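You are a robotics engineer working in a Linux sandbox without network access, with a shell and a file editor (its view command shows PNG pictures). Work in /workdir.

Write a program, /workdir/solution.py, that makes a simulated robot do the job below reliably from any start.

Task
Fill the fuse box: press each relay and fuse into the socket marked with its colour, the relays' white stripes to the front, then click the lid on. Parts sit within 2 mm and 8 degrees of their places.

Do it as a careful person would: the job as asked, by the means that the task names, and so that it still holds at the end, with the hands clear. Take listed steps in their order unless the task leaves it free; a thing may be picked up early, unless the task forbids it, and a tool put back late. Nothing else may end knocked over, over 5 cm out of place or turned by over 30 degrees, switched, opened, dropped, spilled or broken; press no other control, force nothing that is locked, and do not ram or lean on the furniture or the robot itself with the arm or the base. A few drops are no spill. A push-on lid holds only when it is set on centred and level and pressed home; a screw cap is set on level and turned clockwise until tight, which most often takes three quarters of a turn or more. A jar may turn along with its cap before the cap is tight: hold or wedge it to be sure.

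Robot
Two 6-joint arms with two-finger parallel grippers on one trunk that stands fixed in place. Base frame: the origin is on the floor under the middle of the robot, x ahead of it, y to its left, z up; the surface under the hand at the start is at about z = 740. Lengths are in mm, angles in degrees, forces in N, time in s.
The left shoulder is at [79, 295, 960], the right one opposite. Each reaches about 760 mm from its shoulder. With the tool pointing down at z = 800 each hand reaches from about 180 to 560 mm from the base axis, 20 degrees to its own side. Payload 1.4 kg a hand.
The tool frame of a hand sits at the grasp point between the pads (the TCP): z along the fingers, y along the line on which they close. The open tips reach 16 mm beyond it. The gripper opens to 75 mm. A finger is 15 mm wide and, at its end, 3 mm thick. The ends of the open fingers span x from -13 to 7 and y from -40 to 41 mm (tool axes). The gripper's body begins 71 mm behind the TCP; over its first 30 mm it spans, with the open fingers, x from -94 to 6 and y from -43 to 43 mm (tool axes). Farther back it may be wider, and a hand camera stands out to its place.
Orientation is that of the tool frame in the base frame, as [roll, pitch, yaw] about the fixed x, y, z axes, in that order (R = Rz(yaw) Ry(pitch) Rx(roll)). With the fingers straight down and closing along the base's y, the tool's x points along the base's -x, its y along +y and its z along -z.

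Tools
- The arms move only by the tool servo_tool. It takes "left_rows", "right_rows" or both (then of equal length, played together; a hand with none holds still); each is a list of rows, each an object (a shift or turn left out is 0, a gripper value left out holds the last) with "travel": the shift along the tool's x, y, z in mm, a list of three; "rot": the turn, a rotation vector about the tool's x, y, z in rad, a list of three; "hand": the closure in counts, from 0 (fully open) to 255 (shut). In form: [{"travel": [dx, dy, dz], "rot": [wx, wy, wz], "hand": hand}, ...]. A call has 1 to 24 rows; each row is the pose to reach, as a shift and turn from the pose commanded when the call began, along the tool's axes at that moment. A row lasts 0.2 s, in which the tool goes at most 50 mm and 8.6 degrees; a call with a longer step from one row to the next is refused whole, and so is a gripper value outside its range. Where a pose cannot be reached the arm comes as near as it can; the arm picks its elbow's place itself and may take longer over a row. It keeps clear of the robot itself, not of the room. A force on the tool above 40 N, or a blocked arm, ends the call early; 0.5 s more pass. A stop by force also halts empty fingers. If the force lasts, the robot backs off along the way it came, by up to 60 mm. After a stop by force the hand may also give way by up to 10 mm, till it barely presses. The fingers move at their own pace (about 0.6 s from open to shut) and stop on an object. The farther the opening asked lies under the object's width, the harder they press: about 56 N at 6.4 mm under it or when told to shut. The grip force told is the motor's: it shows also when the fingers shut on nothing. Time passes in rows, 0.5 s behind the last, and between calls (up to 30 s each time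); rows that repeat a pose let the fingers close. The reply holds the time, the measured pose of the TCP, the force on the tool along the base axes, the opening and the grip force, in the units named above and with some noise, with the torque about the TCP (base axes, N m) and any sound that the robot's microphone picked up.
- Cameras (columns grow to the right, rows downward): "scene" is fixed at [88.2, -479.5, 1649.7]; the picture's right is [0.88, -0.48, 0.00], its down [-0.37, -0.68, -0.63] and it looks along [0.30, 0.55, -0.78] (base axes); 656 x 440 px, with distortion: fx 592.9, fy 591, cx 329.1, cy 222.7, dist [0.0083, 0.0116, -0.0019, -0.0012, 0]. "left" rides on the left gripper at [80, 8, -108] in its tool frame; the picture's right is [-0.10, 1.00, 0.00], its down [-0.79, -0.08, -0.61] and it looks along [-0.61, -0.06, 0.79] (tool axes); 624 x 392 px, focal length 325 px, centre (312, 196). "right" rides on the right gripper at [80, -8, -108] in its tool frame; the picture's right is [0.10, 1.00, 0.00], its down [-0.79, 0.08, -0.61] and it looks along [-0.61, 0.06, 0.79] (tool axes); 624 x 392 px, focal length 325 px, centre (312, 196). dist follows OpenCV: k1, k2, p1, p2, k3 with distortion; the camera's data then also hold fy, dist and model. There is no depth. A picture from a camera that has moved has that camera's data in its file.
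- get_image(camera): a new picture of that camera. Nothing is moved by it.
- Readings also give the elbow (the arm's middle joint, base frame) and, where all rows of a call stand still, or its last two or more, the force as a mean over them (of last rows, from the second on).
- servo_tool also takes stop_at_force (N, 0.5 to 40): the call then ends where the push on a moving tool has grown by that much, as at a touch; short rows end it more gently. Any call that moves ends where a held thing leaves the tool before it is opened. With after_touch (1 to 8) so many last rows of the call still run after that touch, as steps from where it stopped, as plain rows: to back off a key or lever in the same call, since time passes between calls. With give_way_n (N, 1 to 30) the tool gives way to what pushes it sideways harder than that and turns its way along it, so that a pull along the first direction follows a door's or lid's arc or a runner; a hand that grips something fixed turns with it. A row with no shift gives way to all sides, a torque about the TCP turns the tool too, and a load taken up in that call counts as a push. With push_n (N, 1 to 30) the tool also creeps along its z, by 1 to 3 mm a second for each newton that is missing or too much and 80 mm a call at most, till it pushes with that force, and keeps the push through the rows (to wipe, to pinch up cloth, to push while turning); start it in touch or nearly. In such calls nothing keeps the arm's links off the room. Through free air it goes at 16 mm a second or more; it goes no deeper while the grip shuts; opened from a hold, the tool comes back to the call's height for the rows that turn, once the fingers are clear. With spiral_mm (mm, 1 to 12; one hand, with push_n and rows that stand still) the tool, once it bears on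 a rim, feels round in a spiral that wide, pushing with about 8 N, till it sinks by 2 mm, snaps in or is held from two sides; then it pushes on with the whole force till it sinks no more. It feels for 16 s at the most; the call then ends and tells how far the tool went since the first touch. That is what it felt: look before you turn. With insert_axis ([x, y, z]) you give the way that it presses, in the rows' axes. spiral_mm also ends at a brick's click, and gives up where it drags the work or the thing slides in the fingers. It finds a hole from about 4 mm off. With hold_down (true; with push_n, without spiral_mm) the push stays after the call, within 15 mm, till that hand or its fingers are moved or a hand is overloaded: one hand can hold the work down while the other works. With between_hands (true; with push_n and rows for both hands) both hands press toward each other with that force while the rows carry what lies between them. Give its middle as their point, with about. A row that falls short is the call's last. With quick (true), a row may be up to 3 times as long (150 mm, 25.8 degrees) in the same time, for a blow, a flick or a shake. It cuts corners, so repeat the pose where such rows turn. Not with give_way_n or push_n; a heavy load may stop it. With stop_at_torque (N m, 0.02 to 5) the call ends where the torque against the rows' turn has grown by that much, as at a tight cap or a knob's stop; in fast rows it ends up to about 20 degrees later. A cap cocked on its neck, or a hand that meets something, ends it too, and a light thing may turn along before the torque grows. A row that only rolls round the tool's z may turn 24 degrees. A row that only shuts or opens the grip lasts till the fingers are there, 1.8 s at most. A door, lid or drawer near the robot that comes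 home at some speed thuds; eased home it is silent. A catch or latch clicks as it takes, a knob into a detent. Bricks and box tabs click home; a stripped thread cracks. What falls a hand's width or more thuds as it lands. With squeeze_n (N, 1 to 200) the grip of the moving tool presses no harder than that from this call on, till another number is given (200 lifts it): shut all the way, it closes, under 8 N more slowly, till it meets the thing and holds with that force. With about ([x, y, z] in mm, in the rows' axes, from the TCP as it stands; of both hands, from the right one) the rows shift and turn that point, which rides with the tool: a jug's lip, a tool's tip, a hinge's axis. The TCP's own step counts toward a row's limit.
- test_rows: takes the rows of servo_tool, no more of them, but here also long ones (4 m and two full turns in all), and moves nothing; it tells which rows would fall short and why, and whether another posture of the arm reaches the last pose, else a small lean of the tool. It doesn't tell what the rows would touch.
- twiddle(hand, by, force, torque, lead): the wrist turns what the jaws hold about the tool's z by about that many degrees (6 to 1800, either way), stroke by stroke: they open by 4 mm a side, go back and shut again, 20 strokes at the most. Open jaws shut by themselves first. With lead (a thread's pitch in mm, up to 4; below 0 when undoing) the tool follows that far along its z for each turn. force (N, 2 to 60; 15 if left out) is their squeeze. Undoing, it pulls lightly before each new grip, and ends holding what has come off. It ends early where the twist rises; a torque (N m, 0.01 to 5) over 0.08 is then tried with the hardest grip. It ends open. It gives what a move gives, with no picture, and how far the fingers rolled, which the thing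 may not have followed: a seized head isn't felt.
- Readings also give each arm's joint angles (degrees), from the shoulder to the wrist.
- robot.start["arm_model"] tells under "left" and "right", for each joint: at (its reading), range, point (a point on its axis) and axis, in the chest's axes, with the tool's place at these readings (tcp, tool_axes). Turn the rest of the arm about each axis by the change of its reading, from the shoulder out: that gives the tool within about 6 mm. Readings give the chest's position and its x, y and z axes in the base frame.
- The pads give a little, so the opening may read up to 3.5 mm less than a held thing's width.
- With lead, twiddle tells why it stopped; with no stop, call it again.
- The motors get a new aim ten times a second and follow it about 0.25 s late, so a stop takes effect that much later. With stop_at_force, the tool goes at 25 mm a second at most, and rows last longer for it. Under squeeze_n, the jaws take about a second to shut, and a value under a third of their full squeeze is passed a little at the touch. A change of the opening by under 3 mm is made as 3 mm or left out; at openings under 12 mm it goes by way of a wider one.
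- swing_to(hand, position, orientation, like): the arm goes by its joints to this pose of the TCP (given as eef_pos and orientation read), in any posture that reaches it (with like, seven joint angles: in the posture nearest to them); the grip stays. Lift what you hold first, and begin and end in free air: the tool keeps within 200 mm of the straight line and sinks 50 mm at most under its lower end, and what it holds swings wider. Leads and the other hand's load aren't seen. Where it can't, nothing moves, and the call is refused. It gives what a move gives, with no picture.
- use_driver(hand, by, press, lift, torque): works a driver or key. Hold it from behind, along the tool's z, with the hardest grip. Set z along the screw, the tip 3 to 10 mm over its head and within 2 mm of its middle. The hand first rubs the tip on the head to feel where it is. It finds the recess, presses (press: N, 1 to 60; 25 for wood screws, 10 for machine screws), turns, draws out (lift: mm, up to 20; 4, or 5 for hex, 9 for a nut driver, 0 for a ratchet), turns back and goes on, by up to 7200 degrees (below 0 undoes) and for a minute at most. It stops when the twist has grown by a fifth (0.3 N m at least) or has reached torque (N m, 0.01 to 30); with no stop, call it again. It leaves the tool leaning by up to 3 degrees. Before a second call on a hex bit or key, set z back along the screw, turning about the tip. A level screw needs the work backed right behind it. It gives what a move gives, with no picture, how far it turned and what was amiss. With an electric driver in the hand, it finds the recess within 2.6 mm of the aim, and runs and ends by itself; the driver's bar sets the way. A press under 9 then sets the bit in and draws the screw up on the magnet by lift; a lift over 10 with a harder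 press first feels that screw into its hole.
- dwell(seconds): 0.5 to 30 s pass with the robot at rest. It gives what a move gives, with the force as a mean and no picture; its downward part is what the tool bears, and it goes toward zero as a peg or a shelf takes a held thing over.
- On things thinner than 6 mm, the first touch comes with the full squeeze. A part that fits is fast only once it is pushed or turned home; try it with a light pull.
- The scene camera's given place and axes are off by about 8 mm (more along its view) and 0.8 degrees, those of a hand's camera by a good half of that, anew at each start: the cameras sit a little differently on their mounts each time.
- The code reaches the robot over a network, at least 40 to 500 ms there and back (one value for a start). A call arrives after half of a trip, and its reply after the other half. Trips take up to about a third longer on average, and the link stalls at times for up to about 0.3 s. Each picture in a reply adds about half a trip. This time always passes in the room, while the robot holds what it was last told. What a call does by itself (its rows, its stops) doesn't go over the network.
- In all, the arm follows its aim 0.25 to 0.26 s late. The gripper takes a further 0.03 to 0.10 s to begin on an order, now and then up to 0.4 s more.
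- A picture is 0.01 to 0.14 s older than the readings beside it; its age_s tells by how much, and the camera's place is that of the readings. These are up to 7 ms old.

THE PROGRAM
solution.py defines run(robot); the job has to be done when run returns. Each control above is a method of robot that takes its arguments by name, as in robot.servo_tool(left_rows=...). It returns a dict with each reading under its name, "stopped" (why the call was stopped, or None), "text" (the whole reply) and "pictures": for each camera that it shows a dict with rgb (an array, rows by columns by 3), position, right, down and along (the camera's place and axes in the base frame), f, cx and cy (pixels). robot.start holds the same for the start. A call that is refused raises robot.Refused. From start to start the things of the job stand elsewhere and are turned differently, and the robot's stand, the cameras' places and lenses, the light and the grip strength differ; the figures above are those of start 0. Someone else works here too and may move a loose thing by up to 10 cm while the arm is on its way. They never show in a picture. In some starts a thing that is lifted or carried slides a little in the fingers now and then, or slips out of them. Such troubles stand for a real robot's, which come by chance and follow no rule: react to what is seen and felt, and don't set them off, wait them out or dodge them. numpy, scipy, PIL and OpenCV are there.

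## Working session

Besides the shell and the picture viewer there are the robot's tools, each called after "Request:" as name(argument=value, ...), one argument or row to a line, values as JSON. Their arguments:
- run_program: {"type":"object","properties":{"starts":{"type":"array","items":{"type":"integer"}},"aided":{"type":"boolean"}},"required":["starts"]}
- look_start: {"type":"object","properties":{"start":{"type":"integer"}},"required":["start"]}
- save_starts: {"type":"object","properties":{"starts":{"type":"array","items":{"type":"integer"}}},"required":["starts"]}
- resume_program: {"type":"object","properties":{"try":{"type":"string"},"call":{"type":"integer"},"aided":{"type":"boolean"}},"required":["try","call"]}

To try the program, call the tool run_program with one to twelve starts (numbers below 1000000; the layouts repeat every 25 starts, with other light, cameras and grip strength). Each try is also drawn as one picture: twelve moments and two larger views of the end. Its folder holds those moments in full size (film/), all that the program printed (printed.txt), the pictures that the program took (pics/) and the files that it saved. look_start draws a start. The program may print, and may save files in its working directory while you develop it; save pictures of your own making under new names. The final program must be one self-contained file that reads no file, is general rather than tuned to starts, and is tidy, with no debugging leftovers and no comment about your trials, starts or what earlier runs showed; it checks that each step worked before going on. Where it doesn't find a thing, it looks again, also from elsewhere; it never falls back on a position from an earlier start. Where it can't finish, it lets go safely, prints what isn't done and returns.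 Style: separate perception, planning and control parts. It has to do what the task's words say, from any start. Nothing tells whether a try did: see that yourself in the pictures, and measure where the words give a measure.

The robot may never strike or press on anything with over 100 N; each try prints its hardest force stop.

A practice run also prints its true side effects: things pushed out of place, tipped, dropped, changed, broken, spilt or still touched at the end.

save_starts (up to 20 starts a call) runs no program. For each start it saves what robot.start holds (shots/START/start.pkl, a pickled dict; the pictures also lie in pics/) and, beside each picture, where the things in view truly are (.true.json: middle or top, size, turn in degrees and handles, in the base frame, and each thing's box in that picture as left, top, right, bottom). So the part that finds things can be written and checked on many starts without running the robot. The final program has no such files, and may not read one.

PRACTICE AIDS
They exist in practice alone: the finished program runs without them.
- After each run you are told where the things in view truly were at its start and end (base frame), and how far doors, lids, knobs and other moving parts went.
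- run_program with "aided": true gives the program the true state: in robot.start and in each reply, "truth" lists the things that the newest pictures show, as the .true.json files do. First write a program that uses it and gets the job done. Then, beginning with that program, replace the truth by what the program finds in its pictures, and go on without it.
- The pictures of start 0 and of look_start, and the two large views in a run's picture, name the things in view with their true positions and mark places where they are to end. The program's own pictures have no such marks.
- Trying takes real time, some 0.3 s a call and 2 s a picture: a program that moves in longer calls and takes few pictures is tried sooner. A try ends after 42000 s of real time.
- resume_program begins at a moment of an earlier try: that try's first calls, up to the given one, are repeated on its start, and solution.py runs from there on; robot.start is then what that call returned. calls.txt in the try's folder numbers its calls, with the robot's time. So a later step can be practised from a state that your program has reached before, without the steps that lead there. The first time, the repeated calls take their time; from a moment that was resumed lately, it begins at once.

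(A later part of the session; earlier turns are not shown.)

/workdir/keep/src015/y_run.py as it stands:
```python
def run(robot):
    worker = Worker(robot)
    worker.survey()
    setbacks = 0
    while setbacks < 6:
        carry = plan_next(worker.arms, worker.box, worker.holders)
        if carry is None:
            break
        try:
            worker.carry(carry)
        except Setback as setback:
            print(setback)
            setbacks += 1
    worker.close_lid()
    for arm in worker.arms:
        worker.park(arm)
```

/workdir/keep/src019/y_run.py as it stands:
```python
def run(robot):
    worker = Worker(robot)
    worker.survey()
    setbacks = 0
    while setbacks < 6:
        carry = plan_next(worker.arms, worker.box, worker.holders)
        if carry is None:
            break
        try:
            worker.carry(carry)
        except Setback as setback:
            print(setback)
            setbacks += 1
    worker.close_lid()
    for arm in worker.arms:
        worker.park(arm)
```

```bash
cd /workdir; ls; wc -l src/*.py
```

```text
__pycache__
dev
keep
pics
runs
shots
solution.py
src
start0
view
   74 src/a_geometry.py
  175 src/b_shapes.py
  273 src/c_vision.py
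   50 src/d_camera.py
   85 src/e_colours.py
  180 src/f_things.py
   94 src/g_strays.py
  114 src/k_plan.py
  126 src/l_regrasp.py
  185 src/m_arm.py
  320 src/p_skills.py
   13 src/y_run.py
 1689 total
```

```bash
cd /workdir; cat src/p_skills.py src/y_run.py
```

```text
# ======================================================================================
# Control: the steps of the job
# ======================================================================================

ENTRY_TILT, ENTRY_DRAW = 11.0, 7.0
ENTRY_OFFSETS = [(2, 0), (2, 0), (3.5, 0), (0.5, 0), (2, 1), (2, -1), (3.5, 0), (2, 2), (2, -2), (5, 0), (-1, 0), (2, 0)]
LID_HOME = pose((-1, 0, 35.8))
LID_LEANS = (26, 30, 34, 38, 42, 46)


class Worker:
    def __init__(self, robot):
        self.arms = [Arm(robot, "left"), Arm(robot, "right")]
        self.box, self.holders, self.lid = Box(), [Holder(Relay), Holder(Fuse)], Lid()
        self.things = [self.box, *self.holders, self.lid]
        self.stray, self.left_at, self.effort = None, None, Counter()

    # Moving and looking

    def travel(self, arm, goal, gap=None, height=TRAVEL_Z):
        """Rise, cross over everything and come down to the goal, with the other hand out of the way."""
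        for other in self.arms:
            if other is not arm and hands_meet(other.goal, goal):
                self.park(other)
        shift, turn = difference(arm.goal, goal)
        up, over = (at_height(tool, max(tool[2, 3], height)) for tool in (arm.goal, goal))
        if np.linalg.norm(turn) > 50:
            way = [up, *arm.linkage.sweep(up, over), over]
        else:
            way = [up, over] if np.linalg.norm(shift[:2]) > 12 or np.linalg.norm(turn) > 15 else []
        if not arm.move(*way, goal, gap=gap) and np.linalg.norm((arm.tool - goal)[:3, 3]) > 15:
            raise Setback(f"the {arm.side} hand was stopped on its way")

    def park(self, arm):
        rest = hand_pose((340, 430 if arm.side == "left" else -430, 930), 0, 10)
        if np.linalg.norm((arm.goal - rest)[:3, 3]) > 30:
            up = at_height(arm.goal, max(arm.goal[2, 3], TRAVEL_Z))
            arm.move(up, *arm.linkage.sweep(up, rest), rest)

    def nearest_arms(self, point):
        return self.arms if point[1] > 0 else self.arms[::-1]

    def look_at(self, arm, target, distance=300.0):
        """A view of a point; None where the arm can't get one."""
        tool = viewpoint(arm, target, distance)
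        if tool is None:
            return None
        self.travel(arm, tool, gap=FULL_GAP)
        return arm.look()

    def find(self, thing, arms=None, whole=True):
        """Look for a thing from one place after another, till it is found and, if wanted, read in whole."""
        for arm in arms or self.nearest_arms(thing.latest[:3, 3]):
            found, targets = False, search_targets(arm, thing.pose(arm)[:3, 3])
            while targets:
                target = targets.pop(0)
                view = self.look_at(arm, target)
                fit = view and thing.sight(arm, view, span=160 + np.linalg.norm(target - thing.pose(arm)[:3, 3]))
                if fit:
                    thing.read(view, fit)
                    if thing.known or not whole:
                        return
                    if not found:
                        found, targets = True, search_targets(arm, thing.pose(arm)[:3, 3])
        raise Setback(f"the {thing.name} wasn't found")

    def survey(self):
        """Find and read whatever isn't known yet, or no longer."""
        for arm in self.arms:
            if arm.side not in self.box.sightings:
                self.find(self.box, [arm], whole=False)
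        for thing in (self.box, *self.holders):
            if thing.lost or not thing.known:
                self.find(thing)

    # Taking hold and letting go

    def close_in(self, arm, thing, tool, gap):
        """Come to just above a pose that is given in a thing's frame, looking twice on the way; gives that pose."""
        thing.attend(arm)
        for height in (60, 26):
            before = thing.pose(arm) @ tool
            self.travel(arm, shifted(before, Z * height), gap=gap)
            if not thing.sight(arm, arm.look()):
                raise Setback(f"the {thing.name} isn't where it was")
            arm.trim()
            if np.linalg.norm((thing.pose(arm) @ tool - before)[:3, 3]) > height / 2.5:
                raise Setback(f"the {thing.name} has moved")
        return thing.pose(arm) @ tool

    def take(self, arm, thing, local, grasp, width):
        """Grip what sits at local in a thing. Gives its pose in the tool frame, or None where the fingers missed it."""
        goal = self.close_in(arm, thing, local @ grasp, min(width + 16, FULL_GAP))
        if arm.move(goal, pace=12) and arm.tool[2, 3] - goal[2, 3] < 6:
            arm.grip(0)
            if abs(arm.gap - width + 1) < 3:
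                return inverse(arm.tool) @ thing.pose(arm) @ local
        self.let_go(arm, width)
        return None

    def lift(self, arm, load):
        arm.load = load
        arm.move(shifted(arm.goal, Z * 22), pace=9, settle=0)

    def let_go(self, arm, width):
        arm.load, self.left_at = None, arm.tool[:3, 3]
        arm.grip(min(width + 15, FULL_GAP))
        arm.move(shifted(arm.goal, Z * 45), pace=14)

    def set_down(self, arm, place, height=TRAVEL_Z):
        """Lower the load till it bears on the bench at a place, and let go."""
        tool = arm.load.tool_for(place)
        self.travel(arm, shifted(tool, Z * 20), height=height)
        arm.trim()
        arm.move(shifted(tool, -Z * 5), pace=5)
        self.let_go(arm, arm.load.width)

    # Working at the box

    def line_up(self, arm, thing):
        """See the load and a thing in one picture, so that the next move sets one right to the other."""
        if not any(thing.sight(arm, arm.look(), span=span) for span in (40, 130)):
            raise Setback(f"the {thing.name} doesn't show")
        arm.trim()

    def held_in(self, arm, thing):
        """The load's pose in a thing's frame, while it bears on that thing."""
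        fit = thing.fit(arm, arm.look(), span=0)
        return inverse(fit.seen) @ inverse(arm.mount) @ arm.load.grip if fit else None

    def press(self, arm, travel):
        """Push straight down, harder and harder, on something that is travel short of home, till it clicks."""
        home = shifted(arm.goal, Z * (arm.tool[2, 3] - arm.goal[2, 3] - travel))
        for depth in range(12, 48, 5):
            if arm.clicked or not arm.move(shifted(home, -Z * depth), pace=4, settle=0) or arm.force[2] > 33:
                break
        arm.move(home, pace=8, settle=0)
        return arm.clicked

    # Relays and fuses

    def try_entry(self, arm, socket, offset, lead):
        """Set the front pins down behind their holes, then draw them in while the part comes upright.

        lead is how far the command runs ahead of the part during the draw. Gives the part's pose in the socket.
        """
        toe = pose((-0.4 * socket.kind.length, 0, -socket.kind.pins))

        def tool(depth, drawn, slant):
            shift = toe[:3, 3] * X + (*(offset + drawn * lead), -depth)
            return arm.load.tool_for(socket.pose(arm, 0) @ pose(shift, turn_about(-Y * slant * ENTRY_TILT)) @ inverse(toe))

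        arm.move(tool(-20, 0, 1), tool(-8, 0, 1), pace=8)
        self.line_up(arm, socket.thing)
        arm.clicked = False
        shares = (0.2, 0.4, 0.6, 0.8, 1, 1)
        arm.play([tool(depth, 0, 1) for depth in (-6, -4, -2, 0, 1, 1.5)] + [tool(2, share, 1) for share in shares]
                 + [tool(2.5 + 2.5 * share, 1 - 0.55 * share ** 2, 1 - 1.125 * share) for share in shares]
                 + [tool(6, 0.35, 0)] * 2)
        place = self.held_in(arm, socket.thing)
        return place if place is None else inverse(socket.local(0)) @ place

    def insert(self, arm, socket, home):
        """Get the held part's pins into a socket and, if it is to go home, press it till it clicks."""
        socket.thing.attend(arm)
        self.travel(arm, arm.load.tool_for(socket.pose(arm, socket.kind.pins + 26)))
        self.line_up(arm, socket.thing)
        # The arm is softest across its own plane, so a straight draw needs a sideways lead.
        heading = yaw_of(arm.heading(arm.tool)) - yaw_of(socket.pose(arm))
        first = lead = -ENTRY_DRAW * np.array([1, np.tan(np.radians(np.clip(heading - 12 * np.sign(heading), -45, 45)))])
        for offset in ENTRY_OFFSETS:
            place = self.try_entry(arm, socket, np.array(offset), lead)
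            off, rise = (np.zeros(2), socket.kind.pins) if place is None else (place[:2, 3], place[2, 3])
            pressing = home and arm.load.clearance > 1
            if rise < 9.8 or (pressing and rise < 10.7 and np.linalg.norm(off) < 1.3):
                socket.rise, socket.fast = rise, pressing and self.press(arm, rise)
                if socket.fast or not pressing:
                    return
            else:
                lead = np.clip(lead - 0.6 * off, first - 3, first + 3)
            arm.move(at_height(arm.goal, arm.load.tool_for(socket.pose(arm, socket.kind.pins + 6))[2, 3]), pace=5, settle=0)
        raise Setback(f"the {arm.load.name} doesn't go into the {socket}")

    def check_seat(self, arm, socket):
        """Measure how far the part in a socket stands above home; it is fast if it clicked and is down."""
        view = arm.look()
        fit = socket.thing.sight(arm, view, span=40, without=socket)
        part = fit and best_of(Fit(view, socket.kind.pieces(socket.holds), fit.seen @ socket.local(rise),
                                   (0.6, 0.6, 2, 1.5, 1.5, 1.5), reaches=(5, 3, 2)) for rise in (0, 4, LOOSE_RISE))
        if part and part.support > 0.55:
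            socket.rise = max((inverse(fit.seen) @ part.seen)[2, 3], 0)
            socket.fast &= socket.rise < 4
        if socket.fast:
            socket.rise = 0.0

    def seat(self, arm, socket, colour, home):
        self.insert(arm, socket, home)
        socket.holds = colour
        self.let_go(arm, arm.load.width)
        self.check_seat(arm, socket)

    def carry(self, carry):
        arm, source, socket = carry.arm, carry.source, carry.socket
        kind, colour = source.kind, source.holds
        grip = self.take(arm, source.thing, source.local(), grasp_of(kind, carry.lean), kind.width)
        source.holds, source.rise, source.fast = None, 0.0, False
        if grip is None:
            raise Setback(f"the fingers missed the {colour} {kind.name}")
        self.lift(arm, Load(f"{colour} {kind.name}", kind.pieces(colour, close=True), kind.width, grip))
        self.seat(arm, socket, colour, home=colour == socket.label)

    # Parts that have fallen

    def find_stray(self, kind, colour):
        """Look over the bench for a part that is in no seat, and take a closer look at whatever may be it."""
        seated = [apply(thing.latest, (*seat.place, 0)) for thing in self.things for seat in thing.seats if seat.holds]
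        checked = []
        for target in bench_targets(self.things[1 + (kind is Fuse)].latest[:3, 3] if self.left_at is None else self.left_at):
            arm = self.nearest_arms(target)[0]
            view = self.look_at(arm, target)
            for spot in stray_spots(arm, view, kind, colour, self.things) if view else ():
                if spot[0] > 730 or abs(spot[1]) > 600 or any(np.linalg.norm(spot - other) < 25 for other in checked):
                    continue
                checked.append(spot)
                arm = self.nearest_arms(spot)[0]
                view = self.look_at(arm, spot, 200)
                spots = stray_spots(arm, view, kind, colour, self.things) if view else []
                spot = min(spots, key=lambda other: np.linalg.norm(other - spot), default=None)
                stray = spots and identify(arm, view, kind, colour, spot)
                if stray and all(np.linalg.norm((stray.latest[:3, 3] - place)[:2]) > 12 for place in seated):
                    stray.keep(arm, stray.latest)
                    stray.lost = False
                    return stray
        return None

    def drag(self, arm, stray, tool, shift):
        """Draw a part that no grip fits into the open, with the shut fingertips on top of it."""
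        goal = shifted(self.close_in(arm, stray, tool, 40), -Z * 6)
        stray.lost = True
        arm.grip(0)
        arm.move(goal, pace=8)
        arm.move(shifted(goal, shift), pace=8)
        self.let_go(arm, 0)

    def recover(self, kind, colour):
        """Bring a missing part one move nearer to a seat."""
        self.effort[kind, colour] += 1
        if self.lid.lost:
            self.find(self.lid)
        if not self.stray or self.stray.lost or (self.stray.kind, self.stray.colour) != (kind, colour):
            self.stray = self.find_stray(kind, colour)
        stray, obstacles = self.stray, Obstacles(self.things)
        move = stray and Regrasp(self.arms, sum((thing.seats for thing in self.things), []), obstacles, stray).first_move
        drag = stray and not move and plan_drag(self.arms, obstacles, stray)
        if move:
            arm, grasp, width, end = move
            grip = self.take(arm, stray, stray.local, grasp, width)
            stray.lost = True
            if grip is None:
                raise Setback(f"the fingers missed the {stray.name}")
            self.lift(arm, Load(stray.name, kind.pieces(colour, close=True), width, grip))
            self.seat(arm, end, colour, home=False) if isinstance(end, Seat) else self.set_down(arm, end)
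        elif drag:
            self.drag(drag[0], stray, *drag[1:])
        else:
            self.effort[kind, colour] += 6
            self.stray = None
            for holder in self.holders:
                holder.doubt(holder.seats if holder.kind is kind else [])
            raise Setback(f"the {colour} {kind.name} " + ("is out of reach" if stray else "wasn't found"))

    # The lid

    def close_lid(self):
        self.find(self.lid)
        height = self.box.latest[2, 3] + Relay.height + LID_HEIGHT + 35
        options = [(*choose_lean(arm, [self.lid.pose(arm), self.box.pose(arm) @ LID_HOME], lid_grasp, LID_LEANS, height), arm)
                   for arm in self.arms]
        lean, _, arm = max(options, key=lambda option: option[1])
        grip = self.take(arm, self.lid, np.eye(4), lid_grasp(lean), HANDLE[1])
        if grip is None:
            raise Setback("the fingers missed the lid's handle")
        self.lift(arm, Load("lid", lid_pieces(), HANDLE[1], grip))

        def tool(above):
            return arm.load.tool_for(shifted(self.box.pose(arm) @ LID_HOME, Z * above))

        rim = LID_HEIGHT - LID_HOME[2, 3]
        self.box.attend(arm)
        self.travel(arm, tool(rim + 36), height=height)
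        self.line_up(arm, self.box)
        for _ in range(4):
            arm.move(tool(rim + 8), pace=10)
            self.line_up(arm, self.box)
            arm.clicked = False
            arm.move(tool(0), pace=3)
            place = self.held_in(arm, self.box)
            centred = place is not None and np.abs((place - LID_HOME)[:3, 3]).max() < 5
            if (arm.clicked or centred) and self.press(arm, 1.5):
                self.lid.fast = True
                return self.let_go(arm, HANDLE[1])
        raise Setback("the lid doesn't click on")

    # The whole job

    def step(self):
        """Do the next thing that the job needs."""
        self.survey()
        carry = plan_next(self.arms, self.box, self.holders)
        missing = [part for part in missing_parts(self.box, self.holders) if self.effort[part] < (7 if carry else 24)]
        if missing:
            self.recover(*missing[0])
        elif carry:
            self.carry(carry)
        elif all(seat.done for seat in self.box.seats):
            self.close_lid()
        else:
            raise Setback("no part can be brought to the open sockets")


MOST_SETBACKS = 20


def run(robot):
    worker, setbacks = Worker(robot), 0
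    while not worker.lid.fast and setbacks < MOST_SETBACKS:
        try:
            worker.step()
        except (Setback, robot.Refused) as setback:
            print("Setback:", setback)
            setbacks += 1
    for arm in worker.arms:
        worker.park(arm)
```

```bash
cd /workdir; cat src/a_geometry.py src/b_shapes.py src/d_camera.py src/e_colours.py
```

```text
"""Fill a fuse box with relays and fuses, then click its lid on."""
import copy
from collections import Counter
from itertools import product

import cv2
import numpy as np
from scipy.ndimage import maximum_filter
from scipy.spatial.transform import Rotation

# ======================================================================================
# Geometry. Lengths are in mm, angles in degrees; a pose is a 4x4 matrix.
# A thing's own frame has x to its rear, y to its left and z up.
# ======================================================================================

X, Y, Z = np.eye(3)
POINTING_DOWN = np.diag([-1.0, 1.0, -1.0])


def pose(place=(0, 0, 0), turn=np.eye(3)):
    matrix = np.eye(4)
    matrix[:3, :3], matrix[:3, 3] = turn, place
    return matrix


def turn_about(vector):
    return Rotation.from_rotvec(vector, degrees=True).as_matrix()


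def turn_vector(matrix):
    return Rotation.from_matrix(matrix[:3, :3]).as_rotvec(degrees=True)


def inverse(matrix):
    back = matrix[:3, :3].T
    return pose(-back @ matrix[:3, 3], back)


def apply(matrix, points):
    return np.asarray(points, float) @ matrix[:3, :3].T + matrix[:3, 3]


def shifted(matrix, shift):
    """The same pose, moved along the base axes."""
    return pose(shift) @ matrix


def level_pose(place, yaw):
    return pose(place, turn_about(Z * yaw))


def yaw_of(matrix):
    return np.degrees(np.arctan2(matrix[1, 0] - matrix[0, 1], matrix[0, 0] + matrix[1, 1]))


def difference(first, second):
    """Shift and turn vector, along the base axes, that lead from one pose to another."""
    return second[:3, 3] - first[:3, 3], turn_vector(second[:3, :3] @ first[:3, :3].T)


def unit(vectors):
    return vectors / (np.linalg.norm(vectors, axis=-1, keepdims=True) + 1e-9)


def hand_pose(place, yaw, lean):
    """The tool with its fingers down, leaning forward by lean, and its camera toward the front."""
    return pose(place, turn_about(Z * yaw) @ turn_about(-Y * lean) @ POINTING_DOWN)


def between(first, second, share):
    shift, turn = difference(first, second)
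    return pose(first[:3, 3] + share * shift, turn_about(share * turn) @ first[:3, :3])


# ======================================================================================
# Perception: what the things look like
# ======================================================================================

BENCH_Z = 740.0
PAINT = {
    "orange": (240, 115, 35), "yellow": (235, 200, 30), "green": (35, 175, 75),
    "red": (215, 30, 35), "blue": (35, 105, 220), "purple": (115, 55, 175),
    "grey": (150, 150, 150), "black": (45, 45, 45), "white": (230, 230, 230),
    "wood": (160, 134, 96), "holder": (108, 108, 108), "box": (58, 58, 58),
    "socket": (112, 112, 116), "handle": (60, 60, 64), "print": (170, 170, 170),
    "some fuse": (220, 110, 35), "some relay": (110, 105, 115), "clear": (146, 128, 104), "pin": (160, 160, 160),
}
BRIGHTER = np.ones(3) / np.sqrt(3)
ANY_CONTRAST = np.zeros(3)
CORNER_SIGNS = np.array([(a, b, c) for a in (-1, 1) for b in (-1, 1) for c in (-1, 1)])


def contrast_of(colour):
    """The direction in colour space in which a paint stands out from dull surroundings."""
    chroma = np.array(PAINT[colour], float) - np.mean(PAINT[colour])
    if colour == "clear":
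        return unit(np.array([-1.0, 0.0, 1.0]))
    if colour.startswith("some") or np.linalg.norm(chroma) < 50:
        return ANY_CONTRAST
    return unit(chroma)


class Block:
    """A box with rounded edges, set in its shape's frame by a pose.

    creases: edges between two seen faces show too. joined: the top (1) or bottom (-1) edges don't show.
    """

    def __init__(self, place, size, colour, radius=0.0, creases=False, joined=0, weight=1.0):
        self.pose = pose(place)
        self.half = np.array(size, float) / 2
        self.colour, self.radius, self.creases, self.joined, self.weight = colour, radius, creases, joined, weight

    def corners(self, margin=0.0):
        return apply(self.pose, CORNER_SIGNS * (self.half + margin))

    def faces(self, eye):
        """Outline and paint of each face that is turned to the eye."""
        local = apply(inverse(self.pose), eye)
        for axis in range(3):
            if abs(local[axis]) > self.half[axis]:
                side = CORNER_SIGNS[:, axis] == np.sign(local[axis])
                shade = 0.65 + 0.35 * abs(self.pose[2, axis])
                yield self.corners()[side][[0, 1, 3, 2]], np.array(PAINT[self.colour]) * shade

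    def lines(self, eye):
        """The edges seen from the eye: ends, outward direction, radius, contrast, weight."""
        local, core = apply(inverse(self.pose), eye), self.half - self.radius
        for along in range(3):
            a, b = (along + 1) % 3, (along + 2) % 3
            for signs in ((-1, -1), (-1, 1), (1, -1), (1, 1)):
                seen = [s * local[k] > self.half[k] for s, k in zip(signs, (a, b))]
                out = np.zeros(3)
                out[[a, b]] = signs
                if not any(seen) or (all(seen) and not self.creases) or out[2] * self.joined > 0:
                    continue
                reach = np.eye(3)[along] * core[along]
                ends = apply(self.pose, [out * core - reach, out * core + reach])
                contrast = ANY_CONTRAST if all(seen) else contrast_of(self.colour)
                yield ends, self.pose[:3, :3] @ out, self.radius, contrast, self.weight

    def hides(self, eye, points, margin):
        """Which points lie behind this block, grown by the margin."""
        back = inverse(self.pose)
        start = apply(back, eye)
        ray = apply(back, points) - start + 1e-9
        low, high = (-self.half - margin - start) / ray, (self.half + margin - start) / ray
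        enter, leave = np.minimum(low, high).max(1), np.maximum(low, high).min(1)
        return (enter < leave) & (leave > 0) & (enter < 1 - (2 * margin + 2) / np.linalg.norm(ray, axis=1))


class Mark:
    """A printed rectangle on a face; sides names its clean edges: front, rear, left, right."""

    def __init__(self, place, size, colour, sides="frlr", weight=1.0):
        self.pose = pose(place)
        self.half = np.array([size[0], size[1], 0.0]) / 2
        self.colour, self.sides, self.weight = colour, sides, weight

    def faces(self, eye):
        if apply(inverse(self.pose), eye)[2] > 0:
            yield apply(self.pose, CORNER_SIGNS[[0, 2, 6, 4]] * self.half), np.array(PAINT[self.colour])

    def lines(self, eye):
        if unit(apply(inverse(self.pose), eye))[2] < 0.1:
            return
        for flag, out, along in zip(self.sides, (-X, X, Y, -Y), (Y, Y, X, X)):
            if flag != "-":
                ends = apply(self.pose, [(out - along) * self.half, (out + along) * self.half])
                yield ends, self.pose[:3, :3] @ out, 0.0, BRIGHTER, self.weight


def placed(pieces, where):
    """Fresh pieces of a part, moved to their place in a larger shape."""
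    for piece in pieces:
        piece.pose = where @ piece.pose
    return pieces


class Relay:
    """A part's origin is the middle of its body's underside; its pins reach below that."""
    name, colours = "relay", ("black", "grey", "purple")
    length, width, height, pins = 28.0, 28.0, 26.0, 12.0
    blades = [(-8, 0, 6.3, 0.8), (0, 8.4, 6.3, 0.8), (0, -8.4, 6.3, 0.8), (8.5, 0, 0.8, 6.3)]

    @staticmethod
    def pieces(colour, close=False):
        return [Block((0, 0, 13), (27.8, 27.8, 26), colour, radius=1.5),
                Mark((-9.7, 0, 26), (5.35, 22.4), "white"),
                Mark((5, 0, 26), (12, 17), "print" if colour == "grey" else "socket", sides="----")]


class Fuse:
    name, colours = "fuse", ("yellow", "green", "orange", "red", "blue")
    length, width, height, pins = 30.0, 9.0, 22.0, 12.0
    blades = [(-8, 0, 8, 0.8), (8, 0, 8, 0.8)]

    @staticmethod
    def pieces(colour, close=False):
        return [Block((0, 0, 9.25), (28.4, 8.1, 18.5), colour, radius=0.5, joined=1),
                Block((0, 0, 20.1), (29.9, 9.2, 3.2), "some fuse", radius=0.5, creases=close, joined=0 if close else -1)]


def whole_part(kind, colour):
    """A part with its pins, which show only while it is in no seat."""
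    pieces = kind.pieces(colour)
    if kind is Fuse:
        pieces[1].colour = colour
    return pieces + [Block((x, y, -kind.pins / 2), (*size, kind.pins), "pin", joined=1, weight=0.5) for x, y, *size in kind.blades]


HOLDER_HEIGHT = 20.0
HOLDER_SIZE = {Relay: (104, 160), Fuse: (106, 170)}
HOLDER_SLOTS = {Relay: [(-29, 58), (-29, 0), (-29, -58), (29, 29), (29, -29)],
                Fuse: [(x, y) for x in (-29, 29) for y in (69, 23, -23, -69)]}
BOX_HEIGHT = 36.0
SOCKETS = {Relay: [(31.5, 100.0 - 50 * i) for i in range(5)],
           Fuse: [(-22.55, 30.48 * (3.5 - i)) for i in range(8)]}
LABEL_X = {Relay: 4.4, Fuse: -44.7}


def holder_pieces(kind):
    """A holder's origin is the middle of its top."""
    return [Block((0, 0, -HOLDER_HEIGHT / 2), (*HOLDER_SIZE[kind], HOLDER_HEIGHT), "holder", creases=True)]


def box_pieces():
    """The box's origin is the middle of its printed top."""
    pieces = [Block((-1, 0, -BOX_HEIGHT / 2), (116, 254, BOX_HEIGHT), "box", weight=0)]
    for x, y in SOCKETS[Fuse]:
        pieces += [Mark((x, y, 0), (31.3, 11.5), "socket", sides="-rlr"),
                   Mark((LABEL_X[Fuse], y, 0), (10.4, 24.5), "some fuse")]
    for x, y in SOCKETS[Relay]:
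        pieces += [Mark((x, y, 0), (30.6, 30.6), "socket", sides="-rlr"),
                   Mark((14.1, y, 0), (4.2, 22.5), "white"),
                   Mark((LABEL_X[Relay], y, 0), (10.9, 40.6), "print", sides="f-lr", weight=0.5)]
    return pieces



LID_HEIGHT = 45.0
HANDLE = np.array([15.5, 66.0, 21.7])


def lid_pieces():
    """The lid's origin is the middle of its clear top, under the handle."""
    return [Block((0, 0, -LID_HEIGHT / 2), (125.3, 266, LID_HEIGHT), "clear", radius=2.0, weight=0.5),
            Block((0, 0, HANDLE[2] / 2), HANDLE, "handle", radius=2.0)]

# ======================================================================================
# Perception: the hand's own place in its camera
# ======================================================================================

# A finger's outline in the tool frame, y counted outward from its pad: down its back, round the tip, up its far edge.
FINGER_OUTLINE = np.array([(6.1, 20.8, -43.5), (6.0, 7.7, -11.6), (5.8, 3.0, 15.3), (6.5, 0.3, 16.0),
                           (-5.0, 0.1, 16.1), (-18.0, 0.2, 2.1), (-36.5, 1.4, -18.9)])
FINGER_BACKS = [[(6.5, 0, 16), (6, 3, 16), (6, 7.7, -11.6), (6, 0, -11.6)],
                [(6, 0, -11.6), (6, 7.7, -11.6), (6, 25, -52), (6, 25, -66), (6, 0, -66)]]
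FINGER_PAD = [(6.5, 0, 16), (-5, 0, 16), (-18, 0, 2), (-65, 1, -50), (6, 0, -66)]
CROSSBAR = [(10, -75, -61), (10, 75, -61), (10, 75, -100), (10, -75, -100)]
TIPS = pose(Z * 16)
WRIST = np.array([-44.0, 0.0, -186.0])
HAND_CORNERS = np.r_[(80, 0, -108) + CORNER_SIGNS * (11, 18, 11), (-44, 0, -86) + CORNER_SIGNS * (50, 43, 15)]


class Edge:
    """A single edge of an outline."""
    weight = 1.0

    def __init__(self, ends, out):
        self.ends, self.out = ends, out

    def lines(self, eye):
        yield self.ends, self.out, 0.0, ANY_CONTRAST, self.weight


def on_finger(points, sign, gap):
    return (np.array(points, float) + Y * gap / 2) * (1, sign, 1)


def fit_fingers(view, mount, gap):
    """The tool frame as the camera really sees it, found from the outline of the fingers."""
    pieces = []
    for sign in (-1, 1):
        outline = on_finger(FINGER_OUTLINE, sign, gap)
        pieces += [Edge(outline[i:i + 2], out) for i, out in enumerate([sign * Y] * 2 + [X + Z] + [-sign * Y] * 3)]
    return align(view, pieces, inverse(mount), (14, 14, 16), (5, 5, 5, 0.01, 0.01, 0.01), enough=1.1)


def cover_hand(view, mount, gap, pads=True):
    """Mask the gripper in a view; without the pads, what lies between them stays in sight."""
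    view.covered[:] = 0
    seen = inverse(mount)
    view.cover(apply(seen, CROSSBAR))
    for sign in (-1, 1):
        for outline in FINGER_BACKS + [FINGER_PAD] * pads:
            view.cover(apply(seen, on_finger(outline, sign, gap)), margin=3 * pads)


# ======================================================================================
# Perception: colours
# ======================================================================================

HUES = {"red": 0, "orange": 22, "yellow": 51, "green": 131, "blue": 216, "purple": 268}


def patch(view, seen, middle, size):
    """The colours on a rectangle or in a box of a shape; None where much of it is out of sight."""
    grid = np.stack(np.meshgrid(*(np.linspace(-s / 2, s / 2, 15 if s else 1) for s in size)), -1).reshape(-1, 3)
    pixels = view.pixels(apply(seen, grid + middle))
    usable = view.usable(pixels)
    return np.maximum(view.colours(pixels[None])[0][usable], 0) if usable.mean() > 0.8 else None


def purity(colours):
    return np.ptp(colours, axis=-1) / (colours.max(-1) + 40)


def hue(colours):
    red, green, blue = np.moveaxis(colours, -1, 0)
    return np.degrees(np.arctan2(np.sqrt(3) * (green - blue), 2 * red - green - blue))


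def hue_gap(colours, name):
    return np.abs((hue(colours) - HUES[name] + 180) % 360 - 180)


def vivid(colours):
    """A patch's colour where lettering and glare wash it out least."""
    return np.median(colours[np.argsort(-purity(colours))[:len(colours) // 5]], axis=0)


def brightness(colours):
    return colours @ (0.3, 0.59, 0.11)


def name_colour(kind, colours, middle_grey=0.0):
    """Which of a kind's colours a lettered patch has; a brightness between them tells grey from black."""
    colour = vivid(colours)
    name = min((name for name in kind.colours if name in HUES), key=lambda name: hue_gap(colour, name))
    if kind is Relay and (purity(colour) < 0.21 or hue_gap(colour, name) > 35):
        return "grey" if np.percentile(brightness(colours), 10) > middle_grey else "black"
    return name


def label_colour(view, seen, kind, y):
    """The colour that the box's label asks for at the socket at y."""
    middle = LABEL_X[kind], y, 0
    if kind is Relay:
        label, plate = patch(view, seen, middle, (7, 36, 0)), patch(view, seen, (SOCKETS[kind][0][0], y, 0), (26, 26, 0))
        return None if label is None or plate is None else name_colour(kind, label, 0.86 * np.median(plate))
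    label, number = patch(view, seen, middle, (5, 20, 0)), patch(view, seen, middle, (5, 10, 0))
    if label is None or number is None:
        return None
    name = name_colour(kind, label)
    # In bright light orange pales to yellow, but its number is white where yellow's is black.
    return "orange" if name == "yellow" and number.mean() > 0.98 * label.mean() else name


def part_colour(view, seen, kind, holder_grey):
    """The colour of an upright part: a relay's by its top, a fuse's by its shaded front.

    Gives None where the place doesn't show, and an empty name where no part stands there.
    """
    face = patch(view, seen, *(((0, 0, kind.height), (24, 24, 0)) if kind is Relay else ((-14.2, 0, 9), (0, 5, 14))))
    if face is None:
        return None
    colour = name_colour(kind, face, 0.92 * holder_grey)
    outline = Fit(view, kind.pieces(colour), seen, (1, 1, 0.5, 1, 1, 2), reaches=(3, 2)).support
    there = outline > 0.58 if kind is Relay else outline > 0.3 and np.median(purity(face)) > 0.2
    return colour if there else ""


def top_brightness(view, seen, pieces):
    """How bright the top of a shape's first block is, where the others don't hide it."""
    grid = np.stack(np.meshgrid(*(np.linspace(-half + 4, half - 4, 21) for half in pieces[0].half[:2]), 0), -1).reshape(-1, 3)
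    for piece in pieces[1:]:
        if isinstance(piece, Block):
            grid = grid[~piece.hides(inverse(seen)[:3, 3], grid, 1.0)]
    pixels = view.pixels(apply(seen, grid))
    values = brightness(view.colours(pixels[None])[0])[view.usable(pixels)]
    return np.percentile(values, 65) if len(values) > 30 else None
```

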